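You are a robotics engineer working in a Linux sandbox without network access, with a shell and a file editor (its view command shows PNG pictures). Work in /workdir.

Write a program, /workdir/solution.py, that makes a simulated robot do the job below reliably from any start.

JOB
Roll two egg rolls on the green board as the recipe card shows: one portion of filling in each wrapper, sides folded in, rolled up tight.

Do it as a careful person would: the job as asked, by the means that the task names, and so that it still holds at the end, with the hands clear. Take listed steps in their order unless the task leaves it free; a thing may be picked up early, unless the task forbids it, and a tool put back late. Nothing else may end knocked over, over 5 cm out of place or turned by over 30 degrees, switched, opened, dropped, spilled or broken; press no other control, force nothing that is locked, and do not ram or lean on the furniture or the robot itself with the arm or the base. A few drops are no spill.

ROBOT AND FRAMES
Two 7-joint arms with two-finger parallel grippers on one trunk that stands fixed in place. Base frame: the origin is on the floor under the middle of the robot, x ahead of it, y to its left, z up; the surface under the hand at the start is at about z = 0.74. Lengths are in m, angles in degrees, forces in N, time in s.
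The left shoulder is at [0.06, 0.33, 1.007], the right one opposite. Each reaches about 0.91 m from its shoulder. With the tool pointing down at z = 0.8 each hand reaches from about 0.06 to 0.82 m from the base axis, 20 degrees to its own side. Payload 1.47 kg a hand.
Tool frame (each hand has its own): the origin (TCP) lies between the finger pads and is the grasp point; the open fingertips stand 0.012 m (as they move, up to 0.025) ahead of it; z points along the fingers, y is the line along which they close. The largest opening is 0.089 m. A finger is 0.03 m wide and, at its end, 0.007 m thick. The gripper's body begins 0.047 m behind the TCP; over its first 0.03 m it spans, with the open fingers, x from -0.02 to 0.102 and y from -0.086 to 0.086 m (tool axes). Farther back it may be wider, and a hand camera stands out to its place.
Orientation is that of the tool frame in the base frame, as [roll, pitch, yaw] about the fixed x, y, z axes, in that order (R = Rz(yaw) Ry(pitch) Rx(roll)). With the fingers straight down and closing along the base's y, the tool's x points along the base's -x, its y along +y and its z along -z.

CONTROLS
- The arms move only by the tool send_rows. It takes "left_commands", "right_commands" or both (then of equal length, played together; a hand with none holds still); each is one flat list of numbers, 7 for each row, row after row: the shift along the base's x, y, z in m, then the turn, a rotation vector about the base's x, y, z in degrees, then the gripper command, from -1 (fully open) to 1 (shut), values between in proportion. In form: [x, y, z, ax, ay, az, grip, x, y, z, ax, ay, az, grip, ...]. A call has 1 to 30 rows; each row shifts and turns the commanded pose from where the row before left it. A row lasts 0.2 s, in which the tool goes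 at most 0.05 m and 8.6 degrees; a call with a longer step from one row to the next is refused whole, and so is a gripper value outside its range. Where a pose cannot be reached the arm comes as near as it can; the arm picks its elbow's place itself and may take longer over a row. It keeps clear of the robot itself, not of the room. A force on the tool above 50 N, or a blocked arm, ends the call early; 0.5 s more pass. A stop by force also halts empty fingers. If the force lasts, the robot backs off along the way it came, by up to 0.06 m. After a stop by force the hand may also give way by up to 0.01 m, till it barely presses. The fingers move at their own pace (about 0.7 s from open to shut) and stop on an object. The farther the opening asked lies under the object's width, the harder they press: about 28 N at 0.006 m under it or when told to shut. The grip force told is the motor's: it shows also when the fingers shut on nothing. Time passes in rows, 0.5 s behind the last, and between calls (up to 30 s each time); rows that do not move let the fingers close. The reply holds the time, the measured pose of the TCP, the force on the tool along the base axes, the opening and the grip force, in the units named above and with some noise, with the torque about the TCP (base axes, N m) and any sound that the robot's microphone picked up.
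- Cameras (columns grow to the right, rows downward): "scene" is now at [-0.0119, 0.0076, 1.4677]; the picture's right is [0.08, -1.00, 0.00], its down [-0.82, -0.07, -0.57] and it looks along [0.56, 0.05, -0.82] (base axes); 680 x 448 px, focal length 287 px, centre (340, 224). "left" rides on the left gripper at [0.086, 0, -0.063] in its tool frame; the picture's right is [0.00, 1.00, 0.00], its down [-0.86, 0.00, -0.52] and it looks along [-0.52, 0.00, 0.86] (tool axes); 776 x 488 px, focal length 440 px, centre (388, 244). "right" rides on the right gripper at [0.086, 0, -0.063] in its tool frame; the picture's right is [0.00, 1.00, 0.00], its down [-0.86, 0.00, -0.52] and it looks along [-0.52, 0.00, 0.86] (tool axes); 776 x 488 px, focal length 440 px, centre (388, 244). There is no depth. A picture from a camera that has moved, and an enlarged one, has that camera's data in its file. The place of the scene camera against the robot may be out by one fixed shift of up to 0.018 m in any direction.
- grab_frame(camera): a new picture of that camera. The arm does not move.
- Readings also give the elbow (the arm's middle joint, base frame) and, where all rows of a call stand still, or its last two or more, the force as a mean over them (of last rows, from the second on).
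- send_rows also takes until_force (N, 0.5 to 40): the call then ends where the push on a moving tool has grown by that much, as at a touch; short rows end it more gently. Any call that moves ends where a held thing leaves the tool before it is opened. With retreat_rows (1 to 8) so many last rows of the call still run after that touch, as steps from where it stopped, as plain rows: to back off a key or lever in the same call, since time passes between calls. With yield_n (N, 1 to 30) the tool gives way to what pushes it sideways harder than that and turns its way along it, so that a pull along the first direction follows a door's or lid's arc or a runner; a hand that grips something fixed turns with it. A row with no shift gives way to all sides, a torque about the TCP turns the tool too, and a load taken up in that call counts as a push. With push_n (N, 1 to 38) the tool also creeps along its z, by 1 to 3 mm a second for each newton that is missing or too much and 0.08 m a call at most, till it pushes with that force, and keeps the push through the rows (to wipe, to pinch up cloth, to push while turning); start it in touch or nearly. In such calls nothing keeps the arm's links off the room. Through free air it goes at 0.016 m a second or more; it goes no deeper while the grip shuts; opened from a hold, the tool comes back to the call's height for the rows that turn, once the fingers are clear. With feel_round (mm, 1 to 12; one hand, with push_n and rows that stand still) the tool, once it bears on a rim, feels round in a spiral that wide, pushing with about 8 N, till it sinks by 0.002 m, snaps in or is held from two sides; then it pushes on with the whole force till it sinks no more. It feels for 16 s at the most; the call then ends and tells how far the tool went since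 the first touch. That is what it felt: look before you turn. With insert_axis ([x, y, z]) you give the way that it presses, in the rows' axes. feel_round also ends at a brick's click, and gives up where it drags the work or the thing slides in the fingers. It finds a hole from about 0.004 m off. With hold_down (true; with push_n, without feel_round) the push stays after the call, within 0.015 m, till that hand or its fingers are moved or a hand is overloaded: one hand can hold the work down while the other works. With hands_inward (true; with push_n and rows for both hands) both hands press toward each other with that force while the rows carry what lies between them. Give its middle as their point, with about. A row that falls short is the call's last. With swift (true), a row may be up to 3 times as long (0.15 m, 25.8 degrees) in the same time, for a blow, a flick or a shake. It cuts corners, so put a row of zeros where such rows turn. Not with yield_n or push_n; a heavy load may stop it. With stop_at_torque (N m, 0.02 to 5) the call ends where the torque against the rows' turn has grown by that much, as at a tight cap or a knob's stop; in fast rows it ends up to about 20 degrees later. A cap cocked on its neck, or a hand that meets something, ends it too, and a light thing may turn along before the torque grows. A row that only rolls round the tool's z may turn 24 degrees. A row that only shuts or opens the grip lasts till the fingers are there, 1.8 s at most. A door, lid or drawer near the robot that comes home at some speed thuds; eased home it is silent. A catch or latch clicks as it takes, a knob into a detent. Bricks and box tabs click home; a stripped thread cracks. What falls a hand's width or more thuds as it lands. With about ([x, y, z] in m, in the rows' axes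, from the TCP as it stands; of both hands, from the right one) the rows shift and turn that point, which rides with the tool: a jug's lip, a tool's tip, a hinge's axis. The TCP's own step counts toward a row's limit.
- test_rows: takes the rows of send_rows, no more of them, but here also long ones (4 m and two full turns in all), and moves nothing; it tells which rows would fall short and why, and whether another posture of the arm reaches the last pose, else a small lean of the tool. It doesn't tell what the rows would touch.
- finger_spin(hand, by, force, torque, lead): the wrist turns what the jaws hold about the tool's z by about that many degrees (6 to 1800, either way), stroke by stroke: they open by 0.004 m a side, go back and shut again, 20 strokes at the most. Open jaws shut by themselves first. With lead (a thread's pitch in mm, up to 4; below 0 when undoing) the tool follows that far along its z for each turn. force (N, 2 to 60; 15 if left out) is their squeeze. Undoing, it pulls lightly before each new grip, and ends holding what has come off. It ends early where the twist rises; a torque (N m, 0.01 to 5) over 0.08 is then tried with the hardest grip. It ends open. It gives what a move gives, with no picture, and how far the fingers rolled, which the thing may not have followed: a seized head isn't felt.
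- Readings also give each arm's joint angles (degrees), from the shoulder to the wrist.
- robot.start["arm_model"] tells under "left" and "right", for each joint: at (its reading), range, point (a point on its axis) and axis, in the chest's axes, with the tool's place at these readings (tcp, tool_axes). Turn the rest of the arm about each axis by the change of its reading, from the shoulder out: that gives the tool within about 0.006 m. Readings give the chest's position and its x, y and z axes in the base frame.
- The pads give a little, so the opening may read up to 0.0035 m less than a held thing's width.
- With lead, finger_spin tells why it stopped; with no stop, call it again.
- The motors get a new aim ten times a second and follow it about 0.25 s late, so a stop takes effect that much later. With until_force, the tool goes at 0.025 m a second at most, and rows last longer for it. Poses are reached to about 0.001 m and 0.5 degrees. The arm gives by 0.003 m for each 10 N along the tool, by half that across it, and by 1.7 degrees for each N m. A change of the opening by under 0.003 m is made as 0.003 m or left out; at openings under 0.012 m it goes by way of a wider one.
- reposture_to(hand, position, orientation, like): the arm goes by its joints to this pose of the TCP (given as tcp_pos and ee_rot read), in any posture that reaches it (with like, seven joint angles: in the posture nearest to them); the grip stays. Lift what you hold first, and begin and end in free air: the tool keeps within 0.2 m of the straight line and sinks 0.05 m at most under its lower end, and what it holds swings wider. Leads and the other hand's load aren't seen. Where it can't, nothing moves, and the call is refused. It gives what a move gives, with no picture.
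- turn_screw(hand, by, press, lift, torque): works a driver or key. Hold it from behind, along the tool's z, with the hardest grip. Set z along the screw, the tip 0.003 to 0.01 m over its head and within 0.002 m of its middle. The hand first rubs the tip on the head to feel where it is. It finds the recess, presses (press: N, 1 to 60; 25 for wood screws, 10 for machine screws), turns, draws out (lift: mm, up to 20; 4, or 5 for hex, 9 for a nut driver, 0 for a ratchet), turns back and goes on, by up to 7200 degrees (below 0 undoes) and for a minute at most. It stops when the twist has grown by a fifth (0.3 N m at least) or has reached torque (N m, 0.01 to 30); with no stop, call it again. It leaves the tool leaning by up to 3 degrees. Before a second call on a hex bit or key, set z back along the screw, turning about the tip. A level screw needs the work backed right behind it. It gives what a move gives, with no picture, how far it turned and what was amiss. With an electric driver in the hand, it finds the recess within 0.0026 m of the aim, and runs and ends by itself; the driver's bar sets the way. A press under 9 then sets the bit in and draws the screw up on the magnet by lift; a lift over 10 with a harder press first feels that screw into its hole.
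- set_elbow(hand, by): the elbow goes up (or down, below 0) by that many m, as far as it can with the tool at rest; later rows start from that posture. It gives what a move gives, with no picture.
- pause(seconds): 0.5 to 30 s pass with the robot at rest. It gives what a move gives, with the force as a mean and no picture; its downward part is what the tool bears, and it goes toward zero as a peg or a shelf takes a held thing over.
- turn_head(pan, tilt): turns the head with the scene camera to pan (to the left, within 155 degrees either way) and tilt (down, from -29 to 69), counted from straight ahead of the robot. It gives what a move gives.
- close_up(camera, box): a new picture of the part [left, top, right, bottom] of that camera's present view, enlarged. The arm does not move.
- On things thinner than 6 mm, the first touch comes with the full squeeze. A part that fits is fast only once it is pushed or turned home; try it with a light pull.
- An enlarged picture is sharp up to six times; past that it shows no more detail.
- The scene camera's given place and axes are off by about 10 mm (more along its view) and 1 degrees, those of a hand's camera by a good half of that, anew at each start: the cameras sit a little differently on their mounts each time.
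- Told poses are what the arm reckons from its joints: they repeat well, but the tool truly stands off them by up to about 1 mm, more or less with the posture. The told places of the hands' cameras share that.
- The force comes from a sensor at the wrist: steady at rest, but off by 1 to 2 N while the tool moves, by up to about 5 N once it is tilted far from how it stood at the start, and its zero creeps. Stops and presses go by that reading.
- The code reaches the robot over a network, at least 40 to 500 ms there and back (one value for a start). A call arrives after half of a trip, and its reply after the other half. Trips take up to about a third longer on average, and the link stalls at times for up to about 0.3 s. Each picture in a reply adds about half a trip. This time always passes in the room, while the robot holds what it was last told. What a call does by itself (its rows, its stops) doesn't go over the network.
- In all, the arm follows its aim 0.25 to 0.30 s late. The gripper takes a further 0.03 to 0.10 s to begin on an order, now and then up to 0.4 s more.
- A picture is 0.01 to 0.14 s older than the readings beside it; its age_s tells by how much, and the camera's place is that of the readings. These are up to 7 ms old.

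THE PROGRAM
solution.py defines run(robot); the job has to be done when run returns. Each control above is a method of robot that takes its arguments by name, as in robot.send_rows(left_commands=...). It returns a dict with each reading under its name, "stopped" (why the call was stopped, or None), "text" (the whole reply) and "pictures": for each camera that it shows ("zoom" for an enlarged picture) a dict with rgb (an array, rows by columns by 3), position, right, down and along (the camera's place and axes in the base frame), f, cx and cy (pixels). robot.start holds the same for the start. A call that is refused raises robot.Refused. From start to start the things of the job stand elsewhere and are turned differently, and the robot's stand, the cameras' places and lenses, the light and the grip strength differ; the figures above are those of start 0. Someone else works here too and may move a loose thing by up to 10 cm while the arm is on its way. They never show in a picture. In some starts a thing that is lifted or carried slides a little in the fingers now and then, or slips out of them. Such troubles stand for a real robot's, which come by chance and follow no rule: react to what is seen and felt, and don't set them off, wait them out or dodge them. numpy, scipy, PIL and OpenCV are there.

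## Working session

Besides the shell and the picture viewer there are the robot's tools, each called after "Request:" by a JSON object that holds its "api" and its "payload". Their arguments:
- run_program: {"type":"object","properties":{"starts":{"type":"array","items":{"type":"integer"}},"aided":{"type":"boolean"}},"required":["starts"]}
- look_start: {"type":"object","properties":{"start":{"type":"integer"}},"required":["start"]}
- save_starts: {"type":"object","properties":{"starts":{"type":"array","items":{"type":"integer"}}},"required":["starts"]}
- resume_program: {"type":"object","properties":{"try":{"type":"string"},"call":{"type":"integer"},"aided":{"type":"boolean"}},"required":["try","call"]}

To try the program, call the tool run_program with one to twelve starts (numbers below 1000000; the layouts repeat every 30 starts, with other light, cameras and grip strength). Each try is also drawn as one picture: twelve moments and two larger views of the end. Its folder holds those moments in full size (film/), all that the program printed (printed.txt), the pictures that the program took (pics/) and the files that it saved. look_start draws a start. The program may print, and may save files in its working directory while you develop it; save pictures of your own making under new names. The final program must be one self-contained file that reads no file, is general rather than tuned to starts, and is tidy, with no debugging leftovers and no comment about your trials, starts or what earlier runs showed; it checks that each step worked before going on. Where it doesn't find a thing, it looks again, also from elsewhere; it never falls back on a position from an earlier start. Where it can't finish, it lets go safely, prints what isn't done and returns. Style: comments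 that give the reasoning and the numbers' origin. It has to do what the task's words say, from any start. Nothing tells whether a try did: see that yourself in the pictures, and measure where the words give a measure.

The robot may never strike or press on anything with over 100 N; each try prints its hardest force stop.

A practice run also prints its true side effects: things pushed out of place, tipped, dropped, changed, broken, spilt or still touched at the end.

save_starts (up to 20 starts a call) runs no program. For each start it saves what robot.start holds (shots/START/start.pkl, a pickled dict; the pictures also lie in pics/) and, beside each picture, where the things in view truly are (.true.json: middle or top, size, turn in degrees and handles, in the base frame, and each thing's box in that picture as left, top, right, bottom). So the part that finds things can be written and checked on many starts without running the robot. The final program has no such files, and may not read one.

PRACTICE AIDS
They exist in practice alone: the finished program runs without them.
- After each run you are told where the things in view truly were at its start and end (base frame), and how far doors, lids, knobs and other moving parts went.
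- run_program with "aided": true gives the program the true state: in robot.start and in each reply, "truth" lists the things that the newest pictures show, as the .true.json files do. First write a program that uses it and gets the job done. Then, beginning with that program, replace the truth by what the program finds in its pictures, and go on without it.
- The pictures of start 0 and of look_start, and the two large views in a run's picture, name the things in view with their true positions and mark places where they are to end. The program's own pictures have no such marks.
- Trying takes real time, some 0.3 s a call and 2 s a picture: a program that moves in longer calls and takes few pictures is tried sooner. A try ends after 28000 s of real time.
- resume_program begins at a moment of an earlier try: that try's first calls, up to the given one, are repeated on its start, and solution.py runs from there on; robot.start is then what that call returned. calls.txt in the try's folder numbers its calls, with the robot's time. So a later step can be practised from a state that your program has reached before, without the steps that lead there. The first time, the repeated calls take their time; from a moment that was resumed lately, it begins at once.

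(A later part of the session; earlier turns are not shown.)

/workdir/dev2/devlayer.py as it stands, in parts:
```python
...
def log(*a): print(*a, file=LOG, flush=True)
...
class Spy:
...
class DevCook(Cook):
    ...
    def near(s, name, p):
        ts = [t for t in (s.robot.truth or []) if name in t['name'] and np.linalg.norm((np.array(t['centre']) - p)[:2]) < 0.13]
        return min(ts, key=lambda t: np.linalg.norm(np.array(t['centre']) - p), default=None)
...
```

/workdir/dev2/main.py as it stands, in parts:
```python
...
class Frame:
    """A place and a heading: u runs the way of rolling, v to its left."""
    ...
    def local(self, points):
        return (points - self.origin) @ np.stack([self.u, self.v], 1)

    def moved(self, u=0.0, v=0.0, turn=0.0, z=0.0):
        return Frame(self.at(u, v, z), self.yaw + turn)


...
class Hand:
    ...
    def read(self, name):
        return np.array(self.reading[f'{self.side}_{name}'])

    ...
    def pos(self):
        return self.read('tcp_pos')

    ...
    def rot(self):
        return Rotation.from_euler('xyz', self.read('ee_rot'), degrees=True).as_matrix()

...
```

```bash
cd /workdir/runs; echo 60; grep -B7 -A4 '^grip' 047_start60/log.txt | grep -v '^--' | cut -c1-140 | sed 's/p=.*F=/F=/' | head -60; echo 69; grep -B8 -m1 'blocked' 047_start69/log.txt | cut -c1-190; echo 65; grep -A8 '^free' 047_start65/log.txt | tail -22 | cut -c1-190; echo 63;  grep -A16 'L08' 047_start63/log.txt | cut -c1-150; grep -h 'stopped' 047_start61/log.txt | grep -v ' U ' | cut -c1-200
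```

```text
60
   .23 t=60.0 r n=18 - F=[-0.1, 0.0, 0.0] w=0.0888 g=0.1  
filling #24 err [-0.0015, 0.0035] yawerr -1.1 tilt 0
   .25 t=61.5 r n=3 - F=[0.3, 0.0, 0.5] w=0.048 g=0.2  
   .26 t=65.6 r n=17 U F=[0.1, -0.1, 0.4] w=0.048 g=0.1  
   .27 t=66.6 r n=1 - F=[-0.1, 0.1, 0.2] w=0.0372 g=0.0  
   .28 t=68.3 r n=3 - F=[-0.1, -0.1, 0.5] w=0.026 g=1.4  
   .29 t=69.4 r n=2 - F=[0.0, -0.1, 0.6] w=0.026 g=1.8  
grip #29 w 0.026 g 1.8
   .30 t=73.7 r n=18 - F=[0.3, -0.7, -1.0] w=0.026 g=1.4  
   .31 t=77.6 r n=16 U F=[-0.2, -0.4, -0.2] w=0.026 g=0.8  
   .32 t=79.2 r n=3 - F=[0.4, -0.4, 0.3] w=0.0448 g=0.0  
   .33 t=80.7 r n=4 - F=[0.3, -0.5, -0.2] w=0.0448 g=0.0  
   .39 t=96.2 l n=1 - F=[0.1, -0.1, 0.2] w=0.0364 g=0.0  
   .40 t=97.4 l n=3 - F=[-0.1, -0.2, 0.5] w=0.0268 g=1.3  
   .41 t=98.5 l n=2 - F=[0.1, -0.1, 0.6] w=0.0268 g=0.9  
   .42 t=100.0 l n=3 - F=[0.0, -0.2, 0.5] w=0.0268 g=0.8  
   .43 t=101.0 l n=2 - F=[0.2, -0.4, 0.1] w=0.0256 g=0.0 stopped in row 2 (left hand): the held thing left the to
   .44 t=102.5 l n=3 - F=[0.5, -0.3, 0.1] w=0.0252 g=0.7  
   .45 t=103.6 l n=2 - F=[0.5, -0.2, 0.3] w=0.0252 g=0.8  
grip #45 w 0.0252 g 0.8
   .46 t=107.1 l n=14 - F=[0.1, -0.2, 0.4] w=0.0252 g=0.1  
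   .47 t=111.2 l n=17 U F=[0.0, -0.2, 0.4] w=0.0252 g=0.0  
   .48 t=112.4 l n=3 - F=[0.2, -0.3, 0.4] w=0.0452 g=0.1  
   .49 t=113.7 l n=3 - F=[-0.1, -0.6, 0.0] w=0.0452 g=0.0  
   .62 t=135.9 l n=2 - F=[-0.3, 0.0, 0.2] w=0.0256 g=0.1  
   .63 t=137.4 l n=3 - F=[-0.3, -0.1, 0.4] w=0.0248 g=0.5  
   .64 t=138.5 l n=2 - F=[-0.3, -0.3, 0.5] w=0.0248 g=0.2  
   .65 t=140.0 l n=3 - F=[-0.4, -0.2, 0.3] w=0.0244 g=0.7  
   .66 t=141.0 l n=2 - F=[-0.5, -0.1, 0.4] w=0.0244 g=0.0  
   .67 t=143.1 l n=3 - F=[-0.2, -0.2, 0.5] w=0.0236 g=0.5 stopped in row 3 (left hand): the held thing left the t
   .68 t=144.1 l n=2 - F=[-0.1, -0.2, 0.0] w=0.0236 g=0.7  
grip #68 w 0.0236 g 0.7
   .69 t=147.4 l n=13 - F=[0.3, -0.7, -0.3] w=0.0236 g=1.0  
   .70 t=151.3 l n=16 U F=[0.0, -0.2, -0.1] w=0.0236 g=0.7  
   .71 t=153.2 l n=3 - F=[0.0, -0.2, 0.5] w=0.0452 g=0.0  
   .72 t=154.6 l n=4 - F=[0.2, -0.5, 0.3] w=0.0452 g=0.0  
   .80 t=171.6 r n=4 - F=[0.0, -0.1, 0.1] w=0.0888 g=0.0  
filling #81 err [-0.0009, 0.0039] yawerr -1.2 tilt 1
   .82 t=173.1 r n=3 - F=[-0.1, -0.2, 0.0] w=0.048 g=0.0  
   .83 t=177.2 r n=17 U F=[0.3, -0.3, 0.0] w=0.048 g=0.1  
   .84 t=178.3 r n=1 - F=[0.2, -0.6, 0.2] w=0.0368 g=0.1  
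   .85 t=179.8 r n=3 - F=[0.0, -0.5, 0.4] w=0.0264 g=2.3  
   .86 t=180.8 r n=2 - F=[0.2, -0.5, 0.3] w=0.026 g=1.6  
grip #86 w 0.026 g 1.6
   .87 t=184.9 r n=17 - F=[0.0, 0.0, 0.1] w=0.026 g=1.2  
   .88 t=189.0 r n=17 U F=[-0.3, -0.1, -0.5] w=0.026 g=1.7  
   .89 t=190.7 r n=3 - F=[-0.3, -0.1, 0.4] w=0.0448 g=0.1  
   .90 t=192.2 r n=4 - F=[0.0, -0.6, -0.2] w=0.0448 g=0.1  
69
   .286 t=527.1 l n=4 - p=[0.5928, 0.3387, 0.8009] F=[-0.1, 0.3, -0.5] w=0.0651 g=0.0  
   .287 t=529.7 l n=9 - p=[0.4846, 0.3826, 0.8955] F=[0.0, 0.1, -0.3] w=0.0888 g=0.0  
packet #288 L04 at [-0.014, 0.153] yaw -22.1 L 0.098 W 0.124 tail 0.001 | core [0.026, -0.001] skew 0 tilt 15 | far [0.097, 0.003] top 0.038 open 0.25
seam #288 seam=0.098
   .289 t=532.3 l n=7 - p=[0.5201, 0.3675, 0.8367] F=[-0.1, 0.0, -0.4] w=0.0888 g=0.0  
   .290 t=533.7 l n=3 - p=[0.52, 0.3676, 0.8368] F=[0.1, -0.1, -0.2] w=0.0888 g=0.0  
free #290 left q [60.0, -111.0, -122.0, 137.0, -156.0, 4.0, 29.0] E [-0.03, 0.58, 0.88]
   .291 t=535.3 l n=4 - p=[0.5132, 0.3722, 0.8203] F=[0.1, 0.1, -0.5] w=0.0651 g=0.1  
   .292 t=536.9 l n=18 U p=[0.5127, 0.3726, 0.8233] F=[0.2, 0.0, -0.3] w=0.0651 g=0.0 stopped in row 5 (left hand): the arm was blocked (hand on s 
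65
   .367 t=659.1 l n=8 P p=[0.5626, 0.3945, 0.7977] F=[1.0, 2.9, 11.7] w=0.0657 g=0.6  
stroke #368 tcp 0.022 z 0.0242 F -0.5 1.2 11.0 contact 0.020 (-0.002) side -0.007 | core 0.017 z 0.017 tilt 127 skew 1 far 0.127
--
free #388 left q [74.0, -114.0, -111.0, 125.0, -167.0, 9.0, 46.0] E [0.04, 0.59, 0.87]
   .389 t=688.4 l n=4 - p=[0.5901, 0.3872, 0.8179] F=[0.9, 1.9, 1.4] w=0.0644 g=0.1  
   .390 t=691.1 l n=16 U p=[0.5902, 0.3874, 0.8034] F=[1.3, 2.0, 2.9] w=0.0648 g=0.4 stopped in row 10 (left hand): the force on the tool changed 
   .391 t=692.4 l n=4 P p=[0.5902, 0.3882, 0.8019] F=[1.6, 1.4, 9.4] w=0.0648 g=0.5  
stroke #392 tcp -0.015 z 0.0318 F 0.7 -0.1 8.2 contact 0.001 (0.017) side 0.002 | core -0.003 z 0.015 tilt 1 skew 4 far 0.062
   .393 t=693.7 l n=8 P p=[0.5918, 0.3875, 0.8018] F=[1.2, 1.5, 9.8] w=0.0648 g=0.7  
stroke #394 tcp -0.014 z 0.0317 F 0.3 -0.1 8.6 contact 0.000 (0.014) side 0.001 | core -0.002 z 0.015 tilt 3 skew 4 far 0.062
abort #394 done=8 sliding=0
   .395 t=696.5 l n=9 - p=[0.5922, 0.3871, 0.8117] F=[1.0, 1.9, 1.1] w=0.0644 g=0.1  
--
free #400 left q [76.0, -112.0, -109.0, 125.0, -175.0, 11.0, 56.0] E [0.05, 0.6, 0.88]
   .401 t=705.8 l n=4 - p=[0.5969, 0.3853, 0.8175] F=[0.7, 1.4, 1.4] w=0.0652 g=0.1  
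   .402 t=708.5 l n=16 U p=[0.5963, 0.3862, 0.8027] F=[1.3, 1.9, 3.8] w=0.0657 g=0.3  
   .403 t=710.0 l n=4 P p=[0.5965, 0.3867, 0.801] F=[2.2, 1.2, 12.3] w=0.0657 g=0.4  
stroke #404 tcp -0.016 z 0.0308 F 1.4 -0.4 11.2 contact -0.006 (0.010) side 0.002 | core -0.010 z 0.015 tilt 1 skew 2 far 0.055
   .405 t=712.6 l n=8 P p=[0.6094, 0.3858, 0.8021] F=[0.6, 1.5, 1.7] w=0.0657 g=0.3 stopped in row 8 (left hand): the arm was blocked (hand on s 
   .406 t=715.1 l n=18 - p=[0.5234, 0.2577, 0.909] F=[1.1, 1.9, 1.1] w=0.0732 g=0.0  
   .407 t=716.5 l n=10 - p=[0.5184, 0.2505, 0.9115] F=[1.1, 2.2, 1.2] w=0.0888 g=0.0  
   .408 t=717.4 l n=10 - p=[0.5132, 0.2434, 0.9142] F=[1.0, 1.9, 1.1] w=0.0888 g=0.1  
63
packet #394 L08 at [0.006, 0.057] yaw -22.0 L 0.080 W 0.136 tail 0.010 | core [0.022, 0.002] skew -0 tilt 27 | far [0.078, 0.015] top 0.041 open 0.2
   .395 t=717.6 l n=7 - p=[0.6272, 0.2318, 0.8442] F=[0.1, 0.0, 0.1] w=0.0888 g=0.0  
   .396 t=718.5 l n=3 - p=[0.6272, 0.232, 0.8438] F=[0.1, -0.1, 0.1] w=0.0888 g=0.1  
   .397 t=719.4 l n=3 - p=[0.6272, 0.232, 0.8439] F=[0.2, -0.1, 0.0] w=0.0888 g=0.0  
   .398 t=720.4 l n=3 - p=[0.6274, 0.2323, 0.8439] F=[0.3, 0.0, 0.1] w=0.0888 g=0.1  
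   .399 t=721.3 l n=3 - p=[0.6271, 0.233, 0.844] F=[0.2, -0.3, 0.3] w=0.0888 g=0.1  
   .400 t=723.2 l n=15 - p=[0.5632, 0.1794, 0.9054] F=[0.1, -0.1, 0.2] w=0.0888 g=0.0  
   .401 t=726.3 l n=10 - p=[0.3497, -0.0002, 0.9497] F=[0.3, -0.2, 0.0] w=0.0888 g=0.1  
   .402 t=729.0 l n=10 - p=[0.3493, 0.0003, 0.9501] F=[-0.1, -0.3, -0.3] w=0.0888 g=0.0  
   .403 t=733.0 l n=16 - p=[0.2698, 0.5297, 1.0197] F=[0.1, 0.0, 0.0] w=0.0888 g=0.1  
   .92 t=218.9 l n=10 - p=[0.6662, 0.0425, 0.8202] F=[-0.1, -0.5, 0.0] w=0.0852 g=0.0 stopped in row 3 (left hand): the held thing left the tool;  
   .100 t=236.1 l n=2 - p=[0.5807, 0.0498, 0.7842] F=[-0.3, -0.4, 0.7] w=0.0708 g=0.1 stopped in row 2 (left hand): the held thing left the tool;  
   .215 t=442.2 l n=8 P p=[0.708, -0.0255, 0.8009] F=[0.4, 0.8, 4.7] w=0.0648 g=0.1 stopped in row 8 (left hand): the held thing left the tool;  
   .250 t=508.2 l n=10 - p=[0.6838, 0.2897, 0.822] F=[0.0, 0.1, 0.5] w=0.0849 g=0.0 stopped in row 3 (left hand): the held thing left the tool;  
   .258 t=524.8 l n=2 - p=[0.5991, 0.2976, 0.7847] F=[-0.2, 0.2, 0.4] w=0.0699 g=0.1 stopped in row 2 (left hand): the held thing left the tool;  
```

```bash
cd /workdir/runs; grep -h '^free' 047_start{61,63,65,69,71,72}/log.txt | awk 'NR%2==0' | cut -c1-120 | tr -d ',' | sed 's/\.0 / /g'; grep -E '^(packet|abort|seam|lane)' 047_start73/log.txt | tail -18 | cut -c1-200; cat /workdir/dev2/crop.py
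```

```text
free #137 left q [51 26 -4 134 -135 62 166.0] E [0.17 0.2 1.25]
free #198 left q [51 33 -9 123 -141 59 169.0] E [0.19 0.18 1.22]
free #295 left q [13 14 14 144 -139 52 162.0] E [0.17 0.29 1.28]
free #339 left q [14 28 11 133 -143 69 164.0] E [0.24 0.28 1.24]
free #382 left q [41 32 -16 126 -134 60 170.0] E [0.22 0.21 1.23]
free #176 left q [45 26 1 133 -136 64 165.0] E [0.18 0.2 1.25]
free #275 left q [46 22 -5 151 -128 80 175.0] E [0.17 0.22 1.26]
free #328 left q [14 28 10 134 -148 68 166.0] E [0.24 0.28 1.24]
free #126 left q [66 22 -6 149 -122 80 174.0] E [0.13 0.19 1.26]
free #180 left q [31 28 10 132 -143 68 164.0] E [0.21 0.23 1.24]
free #282 left q [53 -111 -122 136 -175 -0 48.0] E [-0.06 0.57 0.88]
free #331 left q [73 -82 -108 135 -172 12 78.0] E [0.02 0.62 1.03]
free #388 left q [74 -114 -111 125 -167 9 46.0] E [0.04 0.59 0.87]
free #111 right q [81 36 1 122 -87 88 158.0] E [0.09 -0.12 1.21]
free #165 right q [66 36 -1 118 -99 76 154.0] E [0.15 -0.14 1.21]
free #262 left q [50 -94 -121 151 -133 10 15.0] E [-0.09 0.58 0.96]
free #100 left q [75 34 -3 125 -100 80 160.0] E [0.12 0.13 1.22]
free #154 left q [58 37 -7 115 -118 64 158.0] E [0.18 0.15 1.21]
free #254 left q [64 21 -2 153 -96 84 174.0] E [0.13 0.19 1.26]
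free #308 left q [-4 26 38 147 -131 86 161.0] E [0.23 0.31 1.25]
free #372 left q [53 20 -18 149 -130 69 175.0] E [0.16 0.22 1.26]
free #103 left q [81 29 6 137 -107 84 166.0] E [0.08 0.14 1.24]
free #157 left q [65 31 2 127 -127 68 162.0] E [0.14 0.15 1.23]
free #256 right q [69 27 6 123 -103 62 148.0] E [0.12 -0.16 1.24]
packet #252 L03 at [-0.059, 0.004] yaw 23.2 L 0.165 W 0.119 tail -0.001 pink [0.04, 0.051] n1088 | core [0.038, 0.0] skew -1 tilt 169 | far [0.168, 0.001] top 0.034 open 0.41
seam #252 seam=0.165
abort #258 done=0 sliding=0
packet #261 L04 at [-0.055, 0.002] yaw 27.0 L 0.167 W 0.122 tail 0.001 pink [0.038, 0.062] n2509 | core [0.051, -0.0] skew -5 tilt 176 | far [0.17, 0.002] top 0.030 open 0.42
seam #261 seam=0.167
abort #267 done=0 sliding=0
packet #270 L05 at [-0.051, 0.001] yaw 29.1 L 0.167 W 0.121 tail 0.003 pink [0.039, 0.063] n2533 | core [0.052, 0.001] skew -4 tilt 153 | far [0.17, 0.005] top 0.029 open 0.42
seam #270 seam=0.167
lane #270 right near [-0.081, 0.008] turn 16 strain 0.000
packet #283 L06 at [-0.08, 0.007] yaw 26.0 L 0.168 W 0.121 tail 0.003 pink [0.039, 0.063] n2537 | core [0.052, 0.001] skew -4 tilt 153 | far [0.17, 0.005] top 0.029 open 0.42
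packet #311 L07 at [-0.037, 0.02] yaw 21.6 L 0.134 W 0.120 tail 0.001 pink [0.083, 0.106] n2406 | core [0.096, 0.013] skew 1 tilt 30 | far [0.127, 0.031] top 0.032 open 0.33
seam #311 seam=0.134
abort #316 done=0 sliding=0
packet #319 L08 at [-0.037, 0.02] yaw 21.6 L 0.135 W 0.120 tail 0.001 pink [0.084, 0.106] n2381 | core [0.096, 0.013] skew 1 tilt 30 | far [0.127, 0.031] top 0.029 open 0.33
seam #319 seam=0.135
abort #324 done=0 sliding=0
packet #327 L09 at [-0.038, 0.02] yaw 21.6 L 0.136 W 0.121 tail 0.000 pink [0.085, 0.107] n2401 | core [0.097, 0.013] skew 1 tilt 30 | far [0.128, 0.031] top 0.029 open 0.33
seam #327 seam=0.136
import sys,cv2,numpy as np
run,cols=sys.argv[1],int(sys.argv[2]); tiles=[]
import re
for a in sys.argv[3:]:
    m=re.match(r'(\d+)([RL]\d\d)',a); im=cv2.imread('/workdir/runs/%s_start%s/%s.jpg'%(run,m[1],m[2]))
    im=im[130:450,228:548].copy(); cv2.putText(im,a,(4,16),0,.55,(0,0,255),2); tiles.append(im)
while len(tiles)%cols: tiles.append(np.zeros_like(tiles[0]))
cv2.imwrite('/tmp/m.png',np.vstack([np.hstack(tiles[i:i+cols]) for i in range(0,len(tiles),cols)]))
```

```bash
cd /workdir/runs; show(){ echo "== $1 $2"; awk -v a="$2" '$1=="packet"{p=($3==a)} p&&$1=="stroke"' 047_start$1/log.txt | awk '{gsub(/[()]/,""); printf "tcp %3d z %4.1f mu %4d Fy %4.1f contact-core %4d (onfinger %3d) side %3d core %3d zc %2d tilt %3d far %3d\n",$4*1000,$6*1000,-$8/$10*100,$9,($12-$18)*1000,$13*1000,$15*1000,$18*1000,$20*1000,$22,$26*1000}'; }; show 61 L04; show 62 L05;  show 71 L04; show 65 R04; show 72 L04; show 62 R04; grep -h '^lane' 047_start{61,62,63,65,69,71}/log.txt | awk '$5!~/0\.0[0-4]/' | cut -c1-90 | head -30
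```

```text
== 61 L04
tcp -12 z 31.6 mu   -5 Fy  1.6 contact-core    0 (onfinger  12) side  -4 core   0 zc 16 tilt   0 far  67
tcp   4 z 31.0 mu   10 Fy  1.2 contact-core    1 (onfinger   5) side   3 core   9 zc 16 tilt  24 far  67
tcp  21 z 30.5 mu   27 Fy  0.7 contact-core   -2 (onfinger  -7) side   0 core  15 zc 18 tilt  38 far  68
tcp  37 z 29.5 mu   42 Fy -0.1 contact-core   -4 (onfinger -17) side   9 core  24 zc 19 tilt  45 far  71
tcp  54 z 29.4 mu   41 Fy -0.8 contact-core   -3 (onfinger -20) side   2 core  38 zc 20 tilt  48 far  84
== 62 L05
tcp -13 z 30.3 mu    1 Fy  1.4 contact-core   -1 (onfinger  12) side  -2 core   0 zc 16 tilt   3 far  76
tcp   4 z 29.9 mu    2 Fy  1.8 contact-core    2 (onfinger   6) side   4 core   8 zc 16 tilt  30 far  76
tcp  20 z 29.5 mu   25 Fy  1.6 contact-core    0 (onfinger  -5) side   6 core  14 zc 18 tilt  48 far  76
tcp  36 z 27.9 mu   33 Fy -0.1 contact-core    0 (onfinger -20) side -13 core  18 zc 19 tilt  53 far  76
tcp  54 z 24.3 mu   31 Fy  0.1 contact-core    1 (onfinger -29) side   2 core  24 zc 19 tilt  51 far  79
tcp  71 z 23.8 mu   40 Fy -0.5 contact-core   -1 (onfinger -33) side  -7 core  39 zc 19 tilt  53 far  95
tcp  88 z 23.5 mu   39 Fy -0.2 contact-core   -3 (onfinger -34) side  -7 core  57 zc 19 tilt  53 far 111
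== 71 L04
tcp -13 z 31.8 mu  -12 Fy  1.6 contact-core    3 (onfinger  16) side  24 core   0 zc 16 tilt   2 far  56
tcp   4 z 30.6 mu    0 Fy  2.0 contact-core   -1 (onfinger   3) side  23 core   9 zc 17 tilt  26 far  58
tcp  21 z 30.0 mu   18 Fy  1.8 contact-core    1 (onfinger  -3) side  29 core  16 zc 18 tilt  49 far  56
tcp  36 z 28.2 mu   38 Fy  0.4 contact-core   -4 (onfinger -17) side  20 core  23 zc 19 tilt  54 far  61
tcp  53 z 27.8 mu   38 Fy  0.3 contact-core   -5 (onfinger -20) side  18 core  39 zc 19 tilt  55 far  77
== 65 R04
tcp -13 z 31.6 mu    2 Fy  1.0 contact-core    5 (onfinger  16) side   3 core  -1 zc 15 tilt   3 far  58
tcp   5 z 30.5 mu    0 Fy  0.7 contact-core   -1 (onfinger   1) side  12 core   7 zc 15 tilt  30 far  58
tcp  20 z 29.6 mu   33 Fy  0.8 contact-core   -1 (onfinger -10) side  22 core  12 zc 16 tilt  41 far  58
tcp  37 z 28.7 mu   40 Fy  0.4 contact-core   -2 (onfinger -18) side  17 core  21 zc 17 tilt  45 far  65
tcp  56 z 26.2 mu   31 Fy  1.1 contact-core    6 (onfinger -21) side  31 core  29 zc 17 tilt  42 far  74
tcp  73 z 24.7 mu   37 Fy  0.3 contact-core    5 (onfinger -29) side  25 core  39 zc 17 tilt  43 far  83
tcp  91 z 21.1 mu   41 Fy  0.1 contact-core   -1 (onfinger -39) side  -2 core  52 zc 17 tilt  42 far  95
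== 72 L04
tcp -14 z 32.4 mu   11 Fy -1.7 contact-core    4 (onfinger  18) side -13 core   0 zc 17 tilt  15 far  68
tcp   3 z 32.2 mu   25 Fy -1.9 contact-core    2 (onfinger   7) side -15 core   8 zc 18 tilt  39 far  68
tcp  21 z 31.6 mu   22 Fy -0.6 contact-core    6 (onfinger   1) side  -9 core  15 zc 19 tilt  60 far  68
tcp  38 z 30.6 mu   26 Fy -2.5 contact-core    2 (onfinger -14) side -30 core  22 zc 21 tilt  76 far  69
tcp  58 z 31.5 mu    6 Fy -2.4 contact-core    2 (onfinger -21) side -16 core  33 zc 23 tilt 103 far  69
tcp  76 z 27.5 mu  -13 Fy -0.8 contact-core   10 (onfinger -23) side  -3 core  42 zc 23 tilt 126 far  69
tcp  93 z 23.6 mu    5 Fy -1.4 contact-core   -1 (onfinger -43) side  -9 core  52 zc 21 tilt 148 far  69
tcp 109 z 22.7 mu   15 Fy -1.0 contact-core   -1 (onfinger -49) side  -5 core  61 zc 20 tilt 171 far  70
tcp 124 z 21.7 mu    5 Fy -1.7 contact-core    1 (onfinger -52) side  -5 core  71 zc 19 tilt 175 far  71
tcp 126 z 21.4 mu    5 Fy -1.7 contact-core    0 (onfinger -53) side  -6 core  73 zc 19 tilt 171 far  71
== 62 R04
tcp -13 z 31.6 mu   17 Fy  1.7 contact-core    2 (onfinger  16) side   1 core   1 zc 16 tilt   9 far  67
tcp   4 z 31.2 mu   18 Fy  1.4 contact-core    3 (onfinger   8) side   4 core   9 zc 17 tilt  34 far  67
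tcp  22 z 31.6 mu   17 Fy  1.3 contact-core    3 (onfinger  -2) side  -1 core  18 zc 18 tilt  59 far  67
tcp  40 z 29.5 mu   23 Fy  1.7 contact-core    2 (onfinger -14) side  -1 core  23 zc 19 tilt  69 far  68
tcp  58 z 30.7 mu    4 Fy -0.0 contact-core    8 (onfinger -20) side -17 core  31 zc 22 tilt  94 far  68
tcp  76 z 28.8 mu   -4 Fy -1.2 contact-core   11 (onfinger -24) side   9 core  40 zc 23 tilt 119 far  68
tcp  94 z 24.1 mu  -10 Fy -0.4 contact-core    5 (onfinger -36) side   7 core  52 zc 21 tilt 146 far  68
tcp 111 z 22.6 mu    9 Fy  1.1 contact-core    0 (onfinger -50) side  -1 core  61 zc 19 tilt 171 far  68
tcp 129 z 21.3 mu    5 Fy  0.9 contact-core    0 (onfinger -57) side  -7 core  71 zc 18 tilt 167 far  69
tcp 131 z 21.0 mu    2 Fy  0.9 contact-core    1 (onfinger -58) side  -8 core  72 zc 18 tilt 164 far  69
lane #99 left near [-0.135, -0.17] turn -2 strain 0.000
lane #257 left near [-0.127, -0.02] turn 16 strain 0.000
lane #111 left near [-0.135, -0.17] turn -2 strain 0.000
lane #238 left near [-0.087, -0.02] turn 16 strain 0.000
lane #274 left near [-0.082, -0.022] turn 16 strain 0.000
lane #138 left near [-0.135, -0.17] turn -2 strain 0.000
lane #263 left near [-0.112, -0.012] turn 16 strain 0.000
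lane #114 left near [-0.135, -0.17] turn -2 strain 0.000
lane #270 left near [-0.087, 0.187] turn -16 strain 0.030
lane #347 left near [-0.053, 0.184] turn -16 strain 0.005
lane #97 right near [-0.135, -0.17] turn -2 strain 0.000
lane #224 left near [-0.127, 0.189] turn -16 strain 0.054
lane #87 left near [-0.135, -0.128] turn 0 strain 0.000
lane #170 left near [0.0, -0.133] turn -8 strain 0.000
lane #242 left near [-0.127, 0.091] turn 16 strain 0.000
```

```bash
cd /workdir/dev2; python3 crop.py 047 4 61L03 61L04 71L03 71L04 72L03 72L04 62R03 62R04 73L02 73L03 62L03 62L05
```

```text
(no output)
```

View /tmp/m.png

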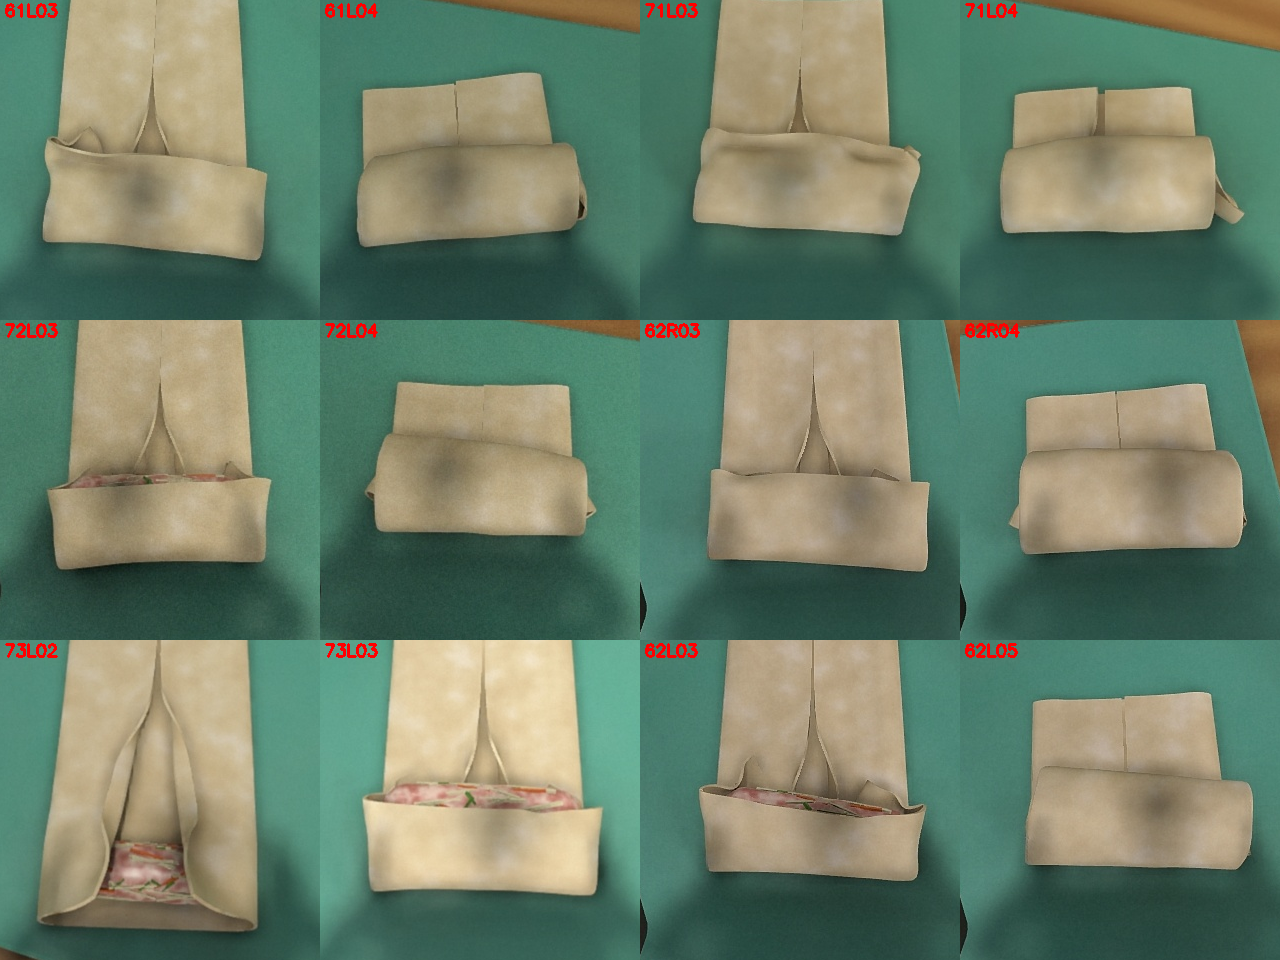

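```bash
cd /workdir/dev2; cat > x_r.py <<'E'
def run(robot):
    r = robot.pause(seconds=0.5); r['arm_model'] = {'left': {'point': [[0.06, 0.33, 0]]}, 'right': {'point': [[0.06, -0.33, 0]]}}
    spy = Spy(robot); spy.start = r
    c = DevCook(spy); c.z = 0.7523
    hand = min(c.hands, key=lambda h: abs(h.pos[1])); hand.flat = True; hand.angles = np.zeros(3)
    fc0, yaw, fv = min(STATES, key=lambda s: np.linalg.norm(np.array(s[0]) - hand.pos))[1:]
    spy.grab_frame(camera=hand.side)
    ahead = hand.pos + hand.rot[:, 2] * [0.05, 0.05, 0]
    w = c.near('wrapper', np.r_[ahead[:2], 0.76]); far = np.array(w['own_corners'])[2:].mean(0)
    core = Frame(np.r_[far[:2], c.z], yaw).moved(-fc0, -fv); c.board = core
    V = dict(lead=0.002, advance=0.05, noses=(8, 12), force=12, opening=0.065, pace=0.0011, part=8); V.update(VARIANT)
    rows = []
    def state():
        spy.grab_frame(camera=hand.side); p = hand.pos
        t, w = c.near('pork', p), c.near('wrapper', p)
        fu = core.local(np.array(w['own_corners'])[2:].mean(0))[0] if w else np.nan
        return 't%s,c%d,s%.0f' % (t['tilt'], 1000 * core.local(np.array(t['centre']))[0], 1000 * (fu - fc0)) if t else 's%.0f' % (1000 * (fu - fc0))
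    def note(what, **k):
        if what == 'free': c.free = hand.read('contact_force')
        if what == 'stroke':
            F = hand.read('contact_force') - c.free
            rows.append('%d/%d:%s' % (-100 * (F @ core.u) / max(F[2], 1), F[2], state()))
    c.note = note
    try:
        getattr(c, V.pop('how', 'stroke'))(hand, core.moved(u=V.pop('bias', 0)), 0.048, **V)
    except GiveUp as e: print(e)
    print(VARIANT, ' '.join(rows), 'end', state())
E
cat > states.py <<'E'
import re,sys
out=[]
for spec in "047_start61:L04 047_start71:L04 047_start62:L05 047_start65:R04 047_start70:L05 047_start71:R04 047_start72:L04 047_start61:R04".split():
    d,tag=spec.split(':'); L=open('/workdir/runs/%s/log.txt'%d).read().split('\n')
    i=next(i for i,l in enumerate(L) if l.startswith('packet') and ' %s '%tag in l)
    n=int(re.search(r'#(\d+)',L[i])[1]); yaw=float(re.search(r'yaw (\S+)',L[i])[1])
    c=eval(re.search(r'core (\[.*?\])',L[i])[1]); f=eval(re.search(r'far (\[.*?\])',L[i])[1])
    p=eval(re.search(r'p=(\[.*?\])',next(l for l in L[i::-1] if l.startswith('   .')))[1])
    extra=sum(1 for l in L[:i] if 0)
    out.append((p,round(f[0]-c[0],4),yaw,f[1])); print(spec,n,file=sys.stderr)
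print('STATES =',out)
E
python3 states.py > states_gen.py; cat > v.sh <<'E'
#!/bin/bash
cd /workdir/dev2; (cat main.py devlayer.py states_gen.py; echo "VARIANT=dict($1)"; cat x_r.py $2) > ../solution.py
E
./v.sh "force=22"; sed -n '305,312p' /workdir/runs/047_start61/calls.txt | cut -c1-100; grep -n -B2 'packet.* L04' /workdir/runs/047_start61/log.txt | cut -c1-100
```

```text
305 605.3 s grab_frame
306 607.9 s send_rows
307 608.2 s grab_frame
308 610.8 s send_rows
309 611.1 s grab_frame
310 613.7 s send_rows
311 614.0 s grab_frame
312 616.6 s send_rows
345-   .317 t=624.3 l n=4 - p=[0.6834, 0.1958, 0.7993] F=[0.3, 0.7, 0.4] w=0.0648 g=0.0  
346-   .318 t=627.0 l n=9 - p=[0.5727, 0.185, 0.8964] F=[0.1, 0.6, 0.4] w=0.0885 g=0.2  
347:packet #319 L04 at [-0.005, 0.012] yaw 10.1 L 0.092 W 0.118 tail 0.004 | core [0.023, -0.002] sk047_start61:L04 319
047_start71:L04 306
047_start62:L05 313
047_start65:R04 178
047_start70:L05 351
047_start71:R04 152
047_start72:L04 282
047_start61:R04 163
```

Request:
{"api": "resume_program", "payload": {"try": "047_start65", "call": 178, "aided": true}}

```text
start 65: the program ran to its end; ended at 366 s after 24 calls; force stops 0; side effects: none; picture: runs/048_start65/film.png
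truly, at the start (base frame, m): square wrapper middle [0.566, 0.349, 0.753], its own corners [[0.462, 0.459, 0.753], [0.456, 0.244, 0.753], [0.671, 0.238, 0.753], [0.677, 0.453, 0.753]], 100% lying open; square wrapper middle [0.559, 0.099, 0.753], its own corners [[0.455, 0.209, 0.753], [0.448, -0.005, 0.753], [0.663, -0.012, 0.753], [0.67, 0.203, 0.753]], 100% lying open; pork filling portion middle [0.538, -0.166, 0.756], turned -112.0 degrees; pork filling portion middle [0.603, -0.191, 0.756], turned -112.0 degrees; square filling dish middle [0.57, -0.178, 0.746], turned -112.0 degrees; green rolling board middle [0.563, 0.224, 0.746], turned -92.0 degrees; mini egg roll middle [0.54, -0.46, 0.757], turned 0.0 degrees; mini egg roll middle [0.54, -0.512, 0.757], turned 0.0 degrees
truly, at the end (base frame, m): square wrapper middle [0.566, 0.349, 0.753], its own corners [[0.462, 0.459, 0.753], [0.456, 0.244, 0.753], [0.671, 0.238, 0.753], [0.677, 0.453, 0.753]], 100% lying open; pork filling portion middle [0.487, 0.35, 0.765], turned -92.0 degrees; green rolling board middle [0.563, 0.224, 0.746], turned -92.0 degrees; recipe card middle [0.909, 0.078, 0.873], turned -101.0 degrees; square filling dish middle [0.57, -0.178, 0.746], turned -112.0 degrees; mini egg roll middle [0.54, -0.512, 0.757], turned 0.0 degrees; mini egg roll middle [0.54, -0.564, 0.757], turned 0.0 degrees; mini egg roll middle [0.54, -0.46, 0.757], turned 0.0 degrees; mini egg roll middle [0.54, -0.616, 0.757], turned 0.0 degrees; rack leg middle [0.53, -0.75, 0.783], turned -90.0 degrees; small baking sheet middle [0.6, -0.538, 0.745], turned -90.0 degrees; rack leg middle [0.53, -0.79, 0.783], turned -90.0 degrees
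{'force': 22} 9/21:t7,c1,s0 14/23:t32,c9,s-0 31/21:t41,c13,s-0 26/18:t41,c16,s2 35/20:t45,c19,s4 39/21:t46,c35,s18 40/22:t46,c48,s32 end t6,c34,s32
```

```bash
cd /workdir/dev2; ./v.sh "force=5"
```

```text
(no output)
```

Request:
{"api": "resume_program", "payload": {"try": "047_start65", "call": 178, "aided": true}}

```text
start 65: the program ran to its end; ended at 355 s after 16 calls; force stops 0; side effects: none; picture: runs/049_start65/film.png
truly, at the start (base frame, m): square wrapper middle [0.566, 0.349, 0.753], its own corners [[0.462, 0.459, 0.753], [0.456, 0.244, 0.753], [0.671, 0.238, 0.753], [0.677, 0.453, 0.753]], 100% lying open; square wrapper middle [0.559, 0.099, 0.753], its own corners [[0.455, 0.209, 0.753], [0.448, -0.005, 0.753], [0.663, -0.012, 0.753], [0.67, 0.203, 0.753]], 100% lying open; pork filling portion middle [0.538, -0.166, 0.756], turned -112.0 degrees; pork filling portion middle [0.603, -0.191, 0.756], turned -112.0 degrees; square filling dish middle [0.57, -0.178, 0.746], turned -112.0 degrees; green rolling board middle [0.563, 0.224, 0.746], turned -92.0 degrees; mini egg roll middle [0.54, -0.46, 0.757], turned 0.0 degrees; mini egg roll middle [0.54, -0.512, 0.757], turned 0.0 degrees
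truly, at the end (base frame, m): square wrapper middle [0.566, 0.349, 0.753], its own corners [[0.462, 0.459, 0.753], [0.456, 0.244, 0.753], [0.671, 0.238, 0.753], [0.677, 0.453, 0.753]], 100% lying open; square wrapper middle [0.598, 0.049, 0.767], its own corners [[0.574, 0.086, 0.767], [0.559, -0.008, 0.779], [0.652, 0.039, 0.755], [0.65, 0.043, 0.755]], 22% lying open; pork filling portion middle [0.487, 0.35, 0.765], turned -92.0 degrees; green rolling board middle [0.563, 0.224, 0.746], turned -92.0 degrees; square filling dish middle [0.57, -0.178, 0.746], turned -112.0 degrees; recipe card middle [0.909, 0.078, 0.873], turned -101.0 degrees; mini egg roll middle [0.54, -0.512, 0.757], turned 0.0 degrees; mini egg roll middle [0.54, -0.564, 0.757], turned 0.0 degrees; mini egg roll middle [0.54, -0.46, 0.757], turned 0.0 degrees; mini egg roll middle [0.54, -0.616, 0.757], turned 0.0 degrees; rack leg middle [0.53, -0.75, 0.783], turned -90.0 degrees; small baking sheet middle [0.6, -0.538, 0.745], turned -90.0 degrees; rack leg middle [0.53, -0.79, 0.783], turned -90.0 degrees
{'force': 5} 2/4:s0 10/5:s-0 47/5:s0 49/5:s9 end s8
```

```bash
cd /workdir/dev2; ./v.sh "opening=0.03"
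```

```text
(no output)
```

Request:
{"api": "resume_program", "payload": {"try": "047_start65", "call": 178, "aided": true}}

```text
start 65: the program ran to its end; ended at 360 s after 19 calls; force stops 0; side effects: none; picture: runs/050_start65/film.png
truly, at the start (base frame, m): square wrapper middle [0.566, 0.349, 0.753], its own corners [[0.462, 0.459, 0.753], [0.456, 0.244, 0.753], [0.671, 0.238, 0.753], [0.677, 0.453, 0.753]], 100% lying open; square wrapper middle [0.559, 0.099, 0.753], its own corners [[0.455, 0.209, 0.753], [0.448, -0.005, 0.753], [0.663, -0.012, 0.753], [0.67, 0.203, 0.753]], 100% lying open; pork filling portion middle [0.538, -0.166, 0.756], turned -112.0 degrees; pork filling portion middle [0.603, -0.191, 0.756], turned -112.0 degrees; square filling dish middle [0.57, -0.178, 0.746], turned -112.0 degrees; green rolling board middle [0.563, 0.224, 0.746], turned -92.0 degrees; mini egg roll middle [0.54, -0.46, 0.757], turned 0.0 degrees; mini egg roll middle [0.54, -0.512, 0.757], turned 0.0 degrees
truly, at the end (base frame, m): square wrapper middle [0.566, 0.349, 0.753], its own corners [[0.462, 0.459, 0.753], [0.456, 0.244, 0.753], [0.671, 0.238, 0.753], [0.677, 0.453, 0.753]], 100% lying open; square wrapper middle [0.62, 0.045, 0.767], its own corners [[0.598, 0.083, 0.769], [0.584, -0.011, 0.783], [0.673, 0.036, 0.754], [0.671, 0.04, 0.755]], 21% lying open; pork filling portion middle [0.487, 0.35, 0.765], turned -92.0 degrees; green rolling board middle [0.563, 0.224, 0.746], turned -92.0 degrees; square filling dish middle [0.57, -0.178, 0.746], turned -112.0 degrees; recipe card middle [0.909, 0.078, 0.873], turned -101.0 degrees; mini egg roll middle [0.54, -0.512, 0.757], turned 0.0 degrees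; mini egg roll middle [0.54, -0.564, 0.757], turned 0.0 degrees; mini egg roll middle [0.54, -0.46, 0.757], turned 0.0 degrees; mini egg roll middle [0.54, -0.616, 0.757], turned 0.0 degrees; rack leg middle [0.53, -0.75, 0.783], turned -90.0 degrees; small baking sheet middle [0.6, -0.538, 0.745], turned -90.0 degrees; rack leg middle [0.53, -0.79, 0.783], turned -90.0 degrees
{'opening': 0.03} 7/10:s0 9/12:s-0 36/12:s-0 41/11:s14 43/11:s30 end s29
```

```bash
cd /workdir/dev2; ./v.sh "noses=(2,4)"
```

```text
(no output)
```

Request:
{"api": "resume_program", "payload": {"try": "047_start65", "call": 178, "aided": true}}

```text
start 65: the program ran to its end; ended at 354 s after 15 calls; force stops 0; side effects: none; picture: runs/051_start65/film.png
truly, at the start (base frame, m): square wrapper middle [0.566, 0.349, 0.753], its own corners [[0.462, 0.459, 0.753], [0.456, 0.244, 0.753], [0.671, 0.238, 0.753], [0.677, 0.453, 0.753]], 100% lying open; square wrapper middle [0.559, 0.099, 0.753], its own corners [[0.455, 0.209, 0.753], [0.448, -0.005, 0.753], [0.663, -0.012, 0.753], [0.67, 0.203, 0.753]], 100% lying open; pork filling portion middle [0.538, -0.166, 0.756], turned -112.0 degrees; pork filling portion middle [0.603, -0.191, 0.756], turned -112.0 degrees; square filling dish middle [0.57, -0.178, 0.746], turned -112.0 degrees; green rolling board middle [0.563, 0.224, 0.746], turned -92.0 degrees; mini egg roll middle [0.54, -0.46, 0.757], turned 0.0 degrees; mini egg roll middle [0.54, -0.512, 0.757], turned 0.0 degrees
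truly, at the end (base frame, m): square wrapper middle [0.571, 0.348, 0.753], its own corners [[0.464, 0.457, 0.753], [0.462, 0.242, 0.753], [0.677, 0.239, 0.753], [0.679, 0.454, 0.753]], 100% lying open; square wrapper middle [0.601, 0.048, 0.766], its own corners [[0.578, 0.085, 0.771], [0.567, -0.01, 0.783], [0.654, 0.04, 0.754], [0.652, 0.044, 0.755]], 21% lying open; pork filling portion middle [0.491, 0.348, 0.765], turned -91.0 degrees; green rolling board middle [0.573, 0.222, 0.746], turned -90.0 degrees; square filling dish middle [0.57, -0.178, 0.746], turned -112.0 degrees; recipe card middle [0.909, 0.078, 0.873], turned -101.0 degrees; mini egg roll middle [0.54, -0.512, 0.757], turned 0.0 degrees; mini egg roll middle [0.54, -0.564, 0.757], turned 0.0 degrees; mini egg roll middle [0.54, -0.46, 0.757], turned 0.0 degrees; mini egg roll middle [0.54, -0.616, 0.757], turned 0.0 degrees; rack leg middle [0.53, -0.75, 0.783], turned -90.0 degrees; small baking sheet middle [0.6, -0.538, 0.745], turned -90.0 degrees; rack leg middle [0.53, -0.79, 0.783], turned -90.0 degrees
{'noses': (2, 4)} 15/10:s0 53/11:s5 53/12:s10 end s10
```

```bash
cd /workdir/dev2; ./v.sh "lead=-0.005,noses=(10,14),advance=0.055"
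```

```text
(no output)
```

Request:
{"api": "resume_program", "payload": {"try": "047_start65", "call": 178, "aided": true}}

```text
start 65: the program ran to its end; ended at 367 s after 26 calls; force stops 0; side effects: none; picture: runs/052_start65/film.png
truly, at the start (base frame, m): square wrapper middle [0.566, 0.349, 0.753], its own corners [[0.462, 0.459, 0.753], [0.456, 0.244, 0.753], [0.671, 0.238, 0.753], [0.677, 0.453, 0.753]], 100% lying open; square wrapper middle [0.559, 0.099, 0.753], its own corners [[0.455, 0.209, 0.753], [0.448, -0.005, 0.753], [0.663, -0.012, 0.753], [0.67, 0.203, 0.753]], 100% lying open; pork filling portion middle [0.538, -0.166, 0.756], turned -112.0 degrees; pork filling portion middle [0.603, -0.191, 0.756], turned -112.0 degrees; square filling dish middle [0.57, -0.178, 0.746], turned -112.0 degrees; green rolling board middle [0.563, 0.224, 0.746], turned -92.0 degrees; mini egg roll middle [0.54, -0.46, 0.757], turned 0.0 degrees; mini egg roll middle [0.54, -0.512, 0.757], turned 0.0 degrees
truly, at the end (base frame, m): square wrapper middle [0.566, 0.349, 0.753], its own corners [[0.462, 0.459, 0.753], [0.456, 0.244, 0.753], [0.671, 0.238, 0.753], [0.677, 0.453, 0.753]], 100% lying open; pork filling portion middle [0.487, 0.35, 0.765], turned -92.0 degrees; green rolling board middle [0.563, 0.224, 0.746], turned -92.0 degrees; recipe card middle [0.909, 0.078, 0.873], turned -101.0 degrees; square filling dish middle [0.57, -0.178, 0.746], turned -112.0 degrees; mini egg roll middle [0.54, -0.512, 0.757], turned 0.0 degrees; mini egg roll middle [0.54, -0.564, 0.757], turned 0.0 degrees; mini egg roll middle [0.54, -0.46, 0.757], turned 0.0 degrees; mini egg roll middle [0.54, -0.616, 0.757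], turned 0.0 degrees; rack leg middle [0.53, -0.75, 0.783], turned -90.0 degrees; small baking sheet middle [0.6, -0.538, 0.745], turned -90.0 degrees; rack leg middle [0.53, -0.79, 0.783], turned -90.0 degrees
{'lead': -0.005, 'noses': (10, 14), 'advance': 0.055} 23/11:s0 7/12:s-0 32/13:s-0 35/13:s2 31/12:s2 -3/11:s3 -26/9:s2 -17/10:s2 end s2
```

```bash
cd /workdir/dev2; ./v.sh "lead=-0.005,noses=(30,30),advance=0.055"
```

```text
(no output)
```

Request:
{"api": "resume_program", "payload": {"try": "047_start65", "call": 178, "aided": true}}

```text
start 65: the program ran to its end; ended at 362 s after 20 calls; force stops 0; side effects: none; picture: runs/053_start65/film.png
truly, at the start (base frame, m): square wrapper middle [0.566, 0.349, 0.753], its own corners [[0.462, 0.459, 0.753], [0.456, 0.244, 0.753], [0.671, 0.238, 0.753], [0.677, 0.453, 0.753]], 100% lying open; square wrapper middle [0.559, 0.099, 0.753], its own corners [[0.455, 0.209, 0.753], [0.448, -0.005, 0.753], [0.663, -0.012, 0.753], [0.67, 0.203, 0.753]], 100% lying open; pork filling portion middle [0.538, -0.166, 0.756], turned -112.0 degrees; pork filling portion middle [0.603, -0.191, 0.756], turned -112.0 degrees; square filling dish middle [0.57, -0.178, 0.746], turned -112.0 degrees; green rolling board middle [0.563, 0.224, 0.746], turned -92.0 degrees; mini egg roll middle [0.54, -0.46, 0.757], turned 0.0 degrees; mini egg roll middle [0.54, -0.512, 0.757], turned 0.0 degrees
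truly, at the end (base frame, m): square wrapper middle [0.566, 0.349, 0.753], its own corners [[0.462, 0.459, 0.753], [0.456, 0.244, 0.753], [0.671, 0.238, 0.753], [0.677, 0.453, 0.753]], 100% lying open; square wrapper middle [0.593, 0.046, 0.767], its own corners [[0.572, 0.081, 0.771], [0.556, -0.011, 0.784], [0.644, 0.036, 0.754], [0.643, 0.041, 0.755]], 21% lying open; pork filling portion middle [0.487, 0.35, 0.765], turned -92.0 degrees; green rolling board middle [0.563, 0.224, 0.746], turned -92.0 degrees; square filling dish middle [0.57, -0.178, 0.746], turned -112.0 degrees; recipe card middle [0.909, 0.078, 0.873], turned -101.0 degrees; mini egg roll middle [0.54, -0.512, 0.757], turned 0.0 degrees; mini egg roll middle [0.54, -0.564, 0.757], turned 0.0 degrees; mini egg roll middle [0.54, -0.46, 0.757], turned 0.0 degrees; mini egg roll middle [0.54, -0.616, 0.757], turned 0.0 degrees; rack leg middle [0.53, -0.75, 0.783], turned -90.0 degrees; small baking sheet middle [0.6, -0.538, 0.745], turned -90.0 degrees; rack leg middle [0.53, -0.79, 0.783], turned -90.0 degrees
{'lead': -0.005, 'noses': (30, 30), 'advance': 0.055} 22/10:s0 0/11:s-0 2/10:s-0 9/9:s0 4/8:s0 5/2:s1 end s1
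```

```bash
cd /workdir/dev2; ./v.sh "pace=0.005,part=4,noses=(10,14),advance=0.055"
```

```text
(no output)
```

Request:
{"api": "resume_program", "payload": {"try": "047_start65", "call": 178, "aided": true}}

```text
start 65: the program ran to its end; ended at 354 s after 17 calls; force stops 0; side effects: none; picture: runs/054_start65/film.png
truly, at the start (base frame, m): square wrapper middle [0.566, 0.349, 0.753], its own corners [[0.462, 0.459, 0.753], [0.456, 0.244, 0.753], [0.671, 0.238, 0.753], [0.677, 0.453, 0.753]], 100% lying open; square wrapper middle [0.559, 0.099, 0.753], its own corners [[0.455, 0.209, 0.753], [0.448, -0.005, 0.753], [0.663, -0.012, 0.753], [0.67, 0.203, 0.753]], 100% lying open; pork filling portion middle [0.538, -0.166, 0.756], turned -112.0 degrees; pork filling portion middle [0.603, -0.191, 0.756], turned -112.0 degrees; square filling dish middle [0.57, -0.178, 0.746], turned -112.0 degrees; green rolling board middle [0.563, 0.224, 0.746], turned -92.0 degrees; mini egg roll middle [0.54, -0.46, 0.757], turned 0.0 degrees; mini egg roll middle [0.54, -0.512, 0.757], turned 0.0 degrees
truly, at the end (base frame, m): square wrapper middle [0.566, 0.349, 0.753], its own corners [[0.462, 0.459, 0.753], [0.456, 0.244, 0.753], [0.671, 0.238, 0.753], [0.677, 0.453, 0.753]], 100% lying open; pork filling portion middle [0.487, 0.35, 0.765], turned -92.0 degrees; recipe card middle [0.909, 0.078, 0.873], turned -101.0 degrees; green rolling board middle [0.563, 0.224, 0.746], turned -92.0 degrees; square filling dish middle [0.57, -0.178, 0.746], turned -112.0 degrees; mini egg roll middle [0.54, -0.512, 0.757], turned 0.0 degrees; mini egg roll middle [0.54, -0.564, 0.757], turned 0.0 degrees; mini egg roll middle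 [0.54, -0.46, 0.757], turned 0.0 degrees; mini egg roll middle [0.54, -0.616, 0.757], turned 0.0 degrees; rack leg middle [0.53, -0.75, 0.783], turned -90.0 degrees; small baking sheet middle [0.6, -0.538, 0.745], turned -90.0 degrees; rack leg middle [0.53, -0.79, 0.783], turned -90.0 degrees
{'pace': 0.005, 'part': 4, 'noses': (10, 14), 'advance': 0.055} 6/11:s0 29/13:s-0 2/13:s1 0/7:s1 end s1
```

```bash
cd /workdir/dev2; ./v.sh "pace=0.005,part=4,noses=(10,14),advance=0.06,lead=-0.002"
```

```text
(no output)
```

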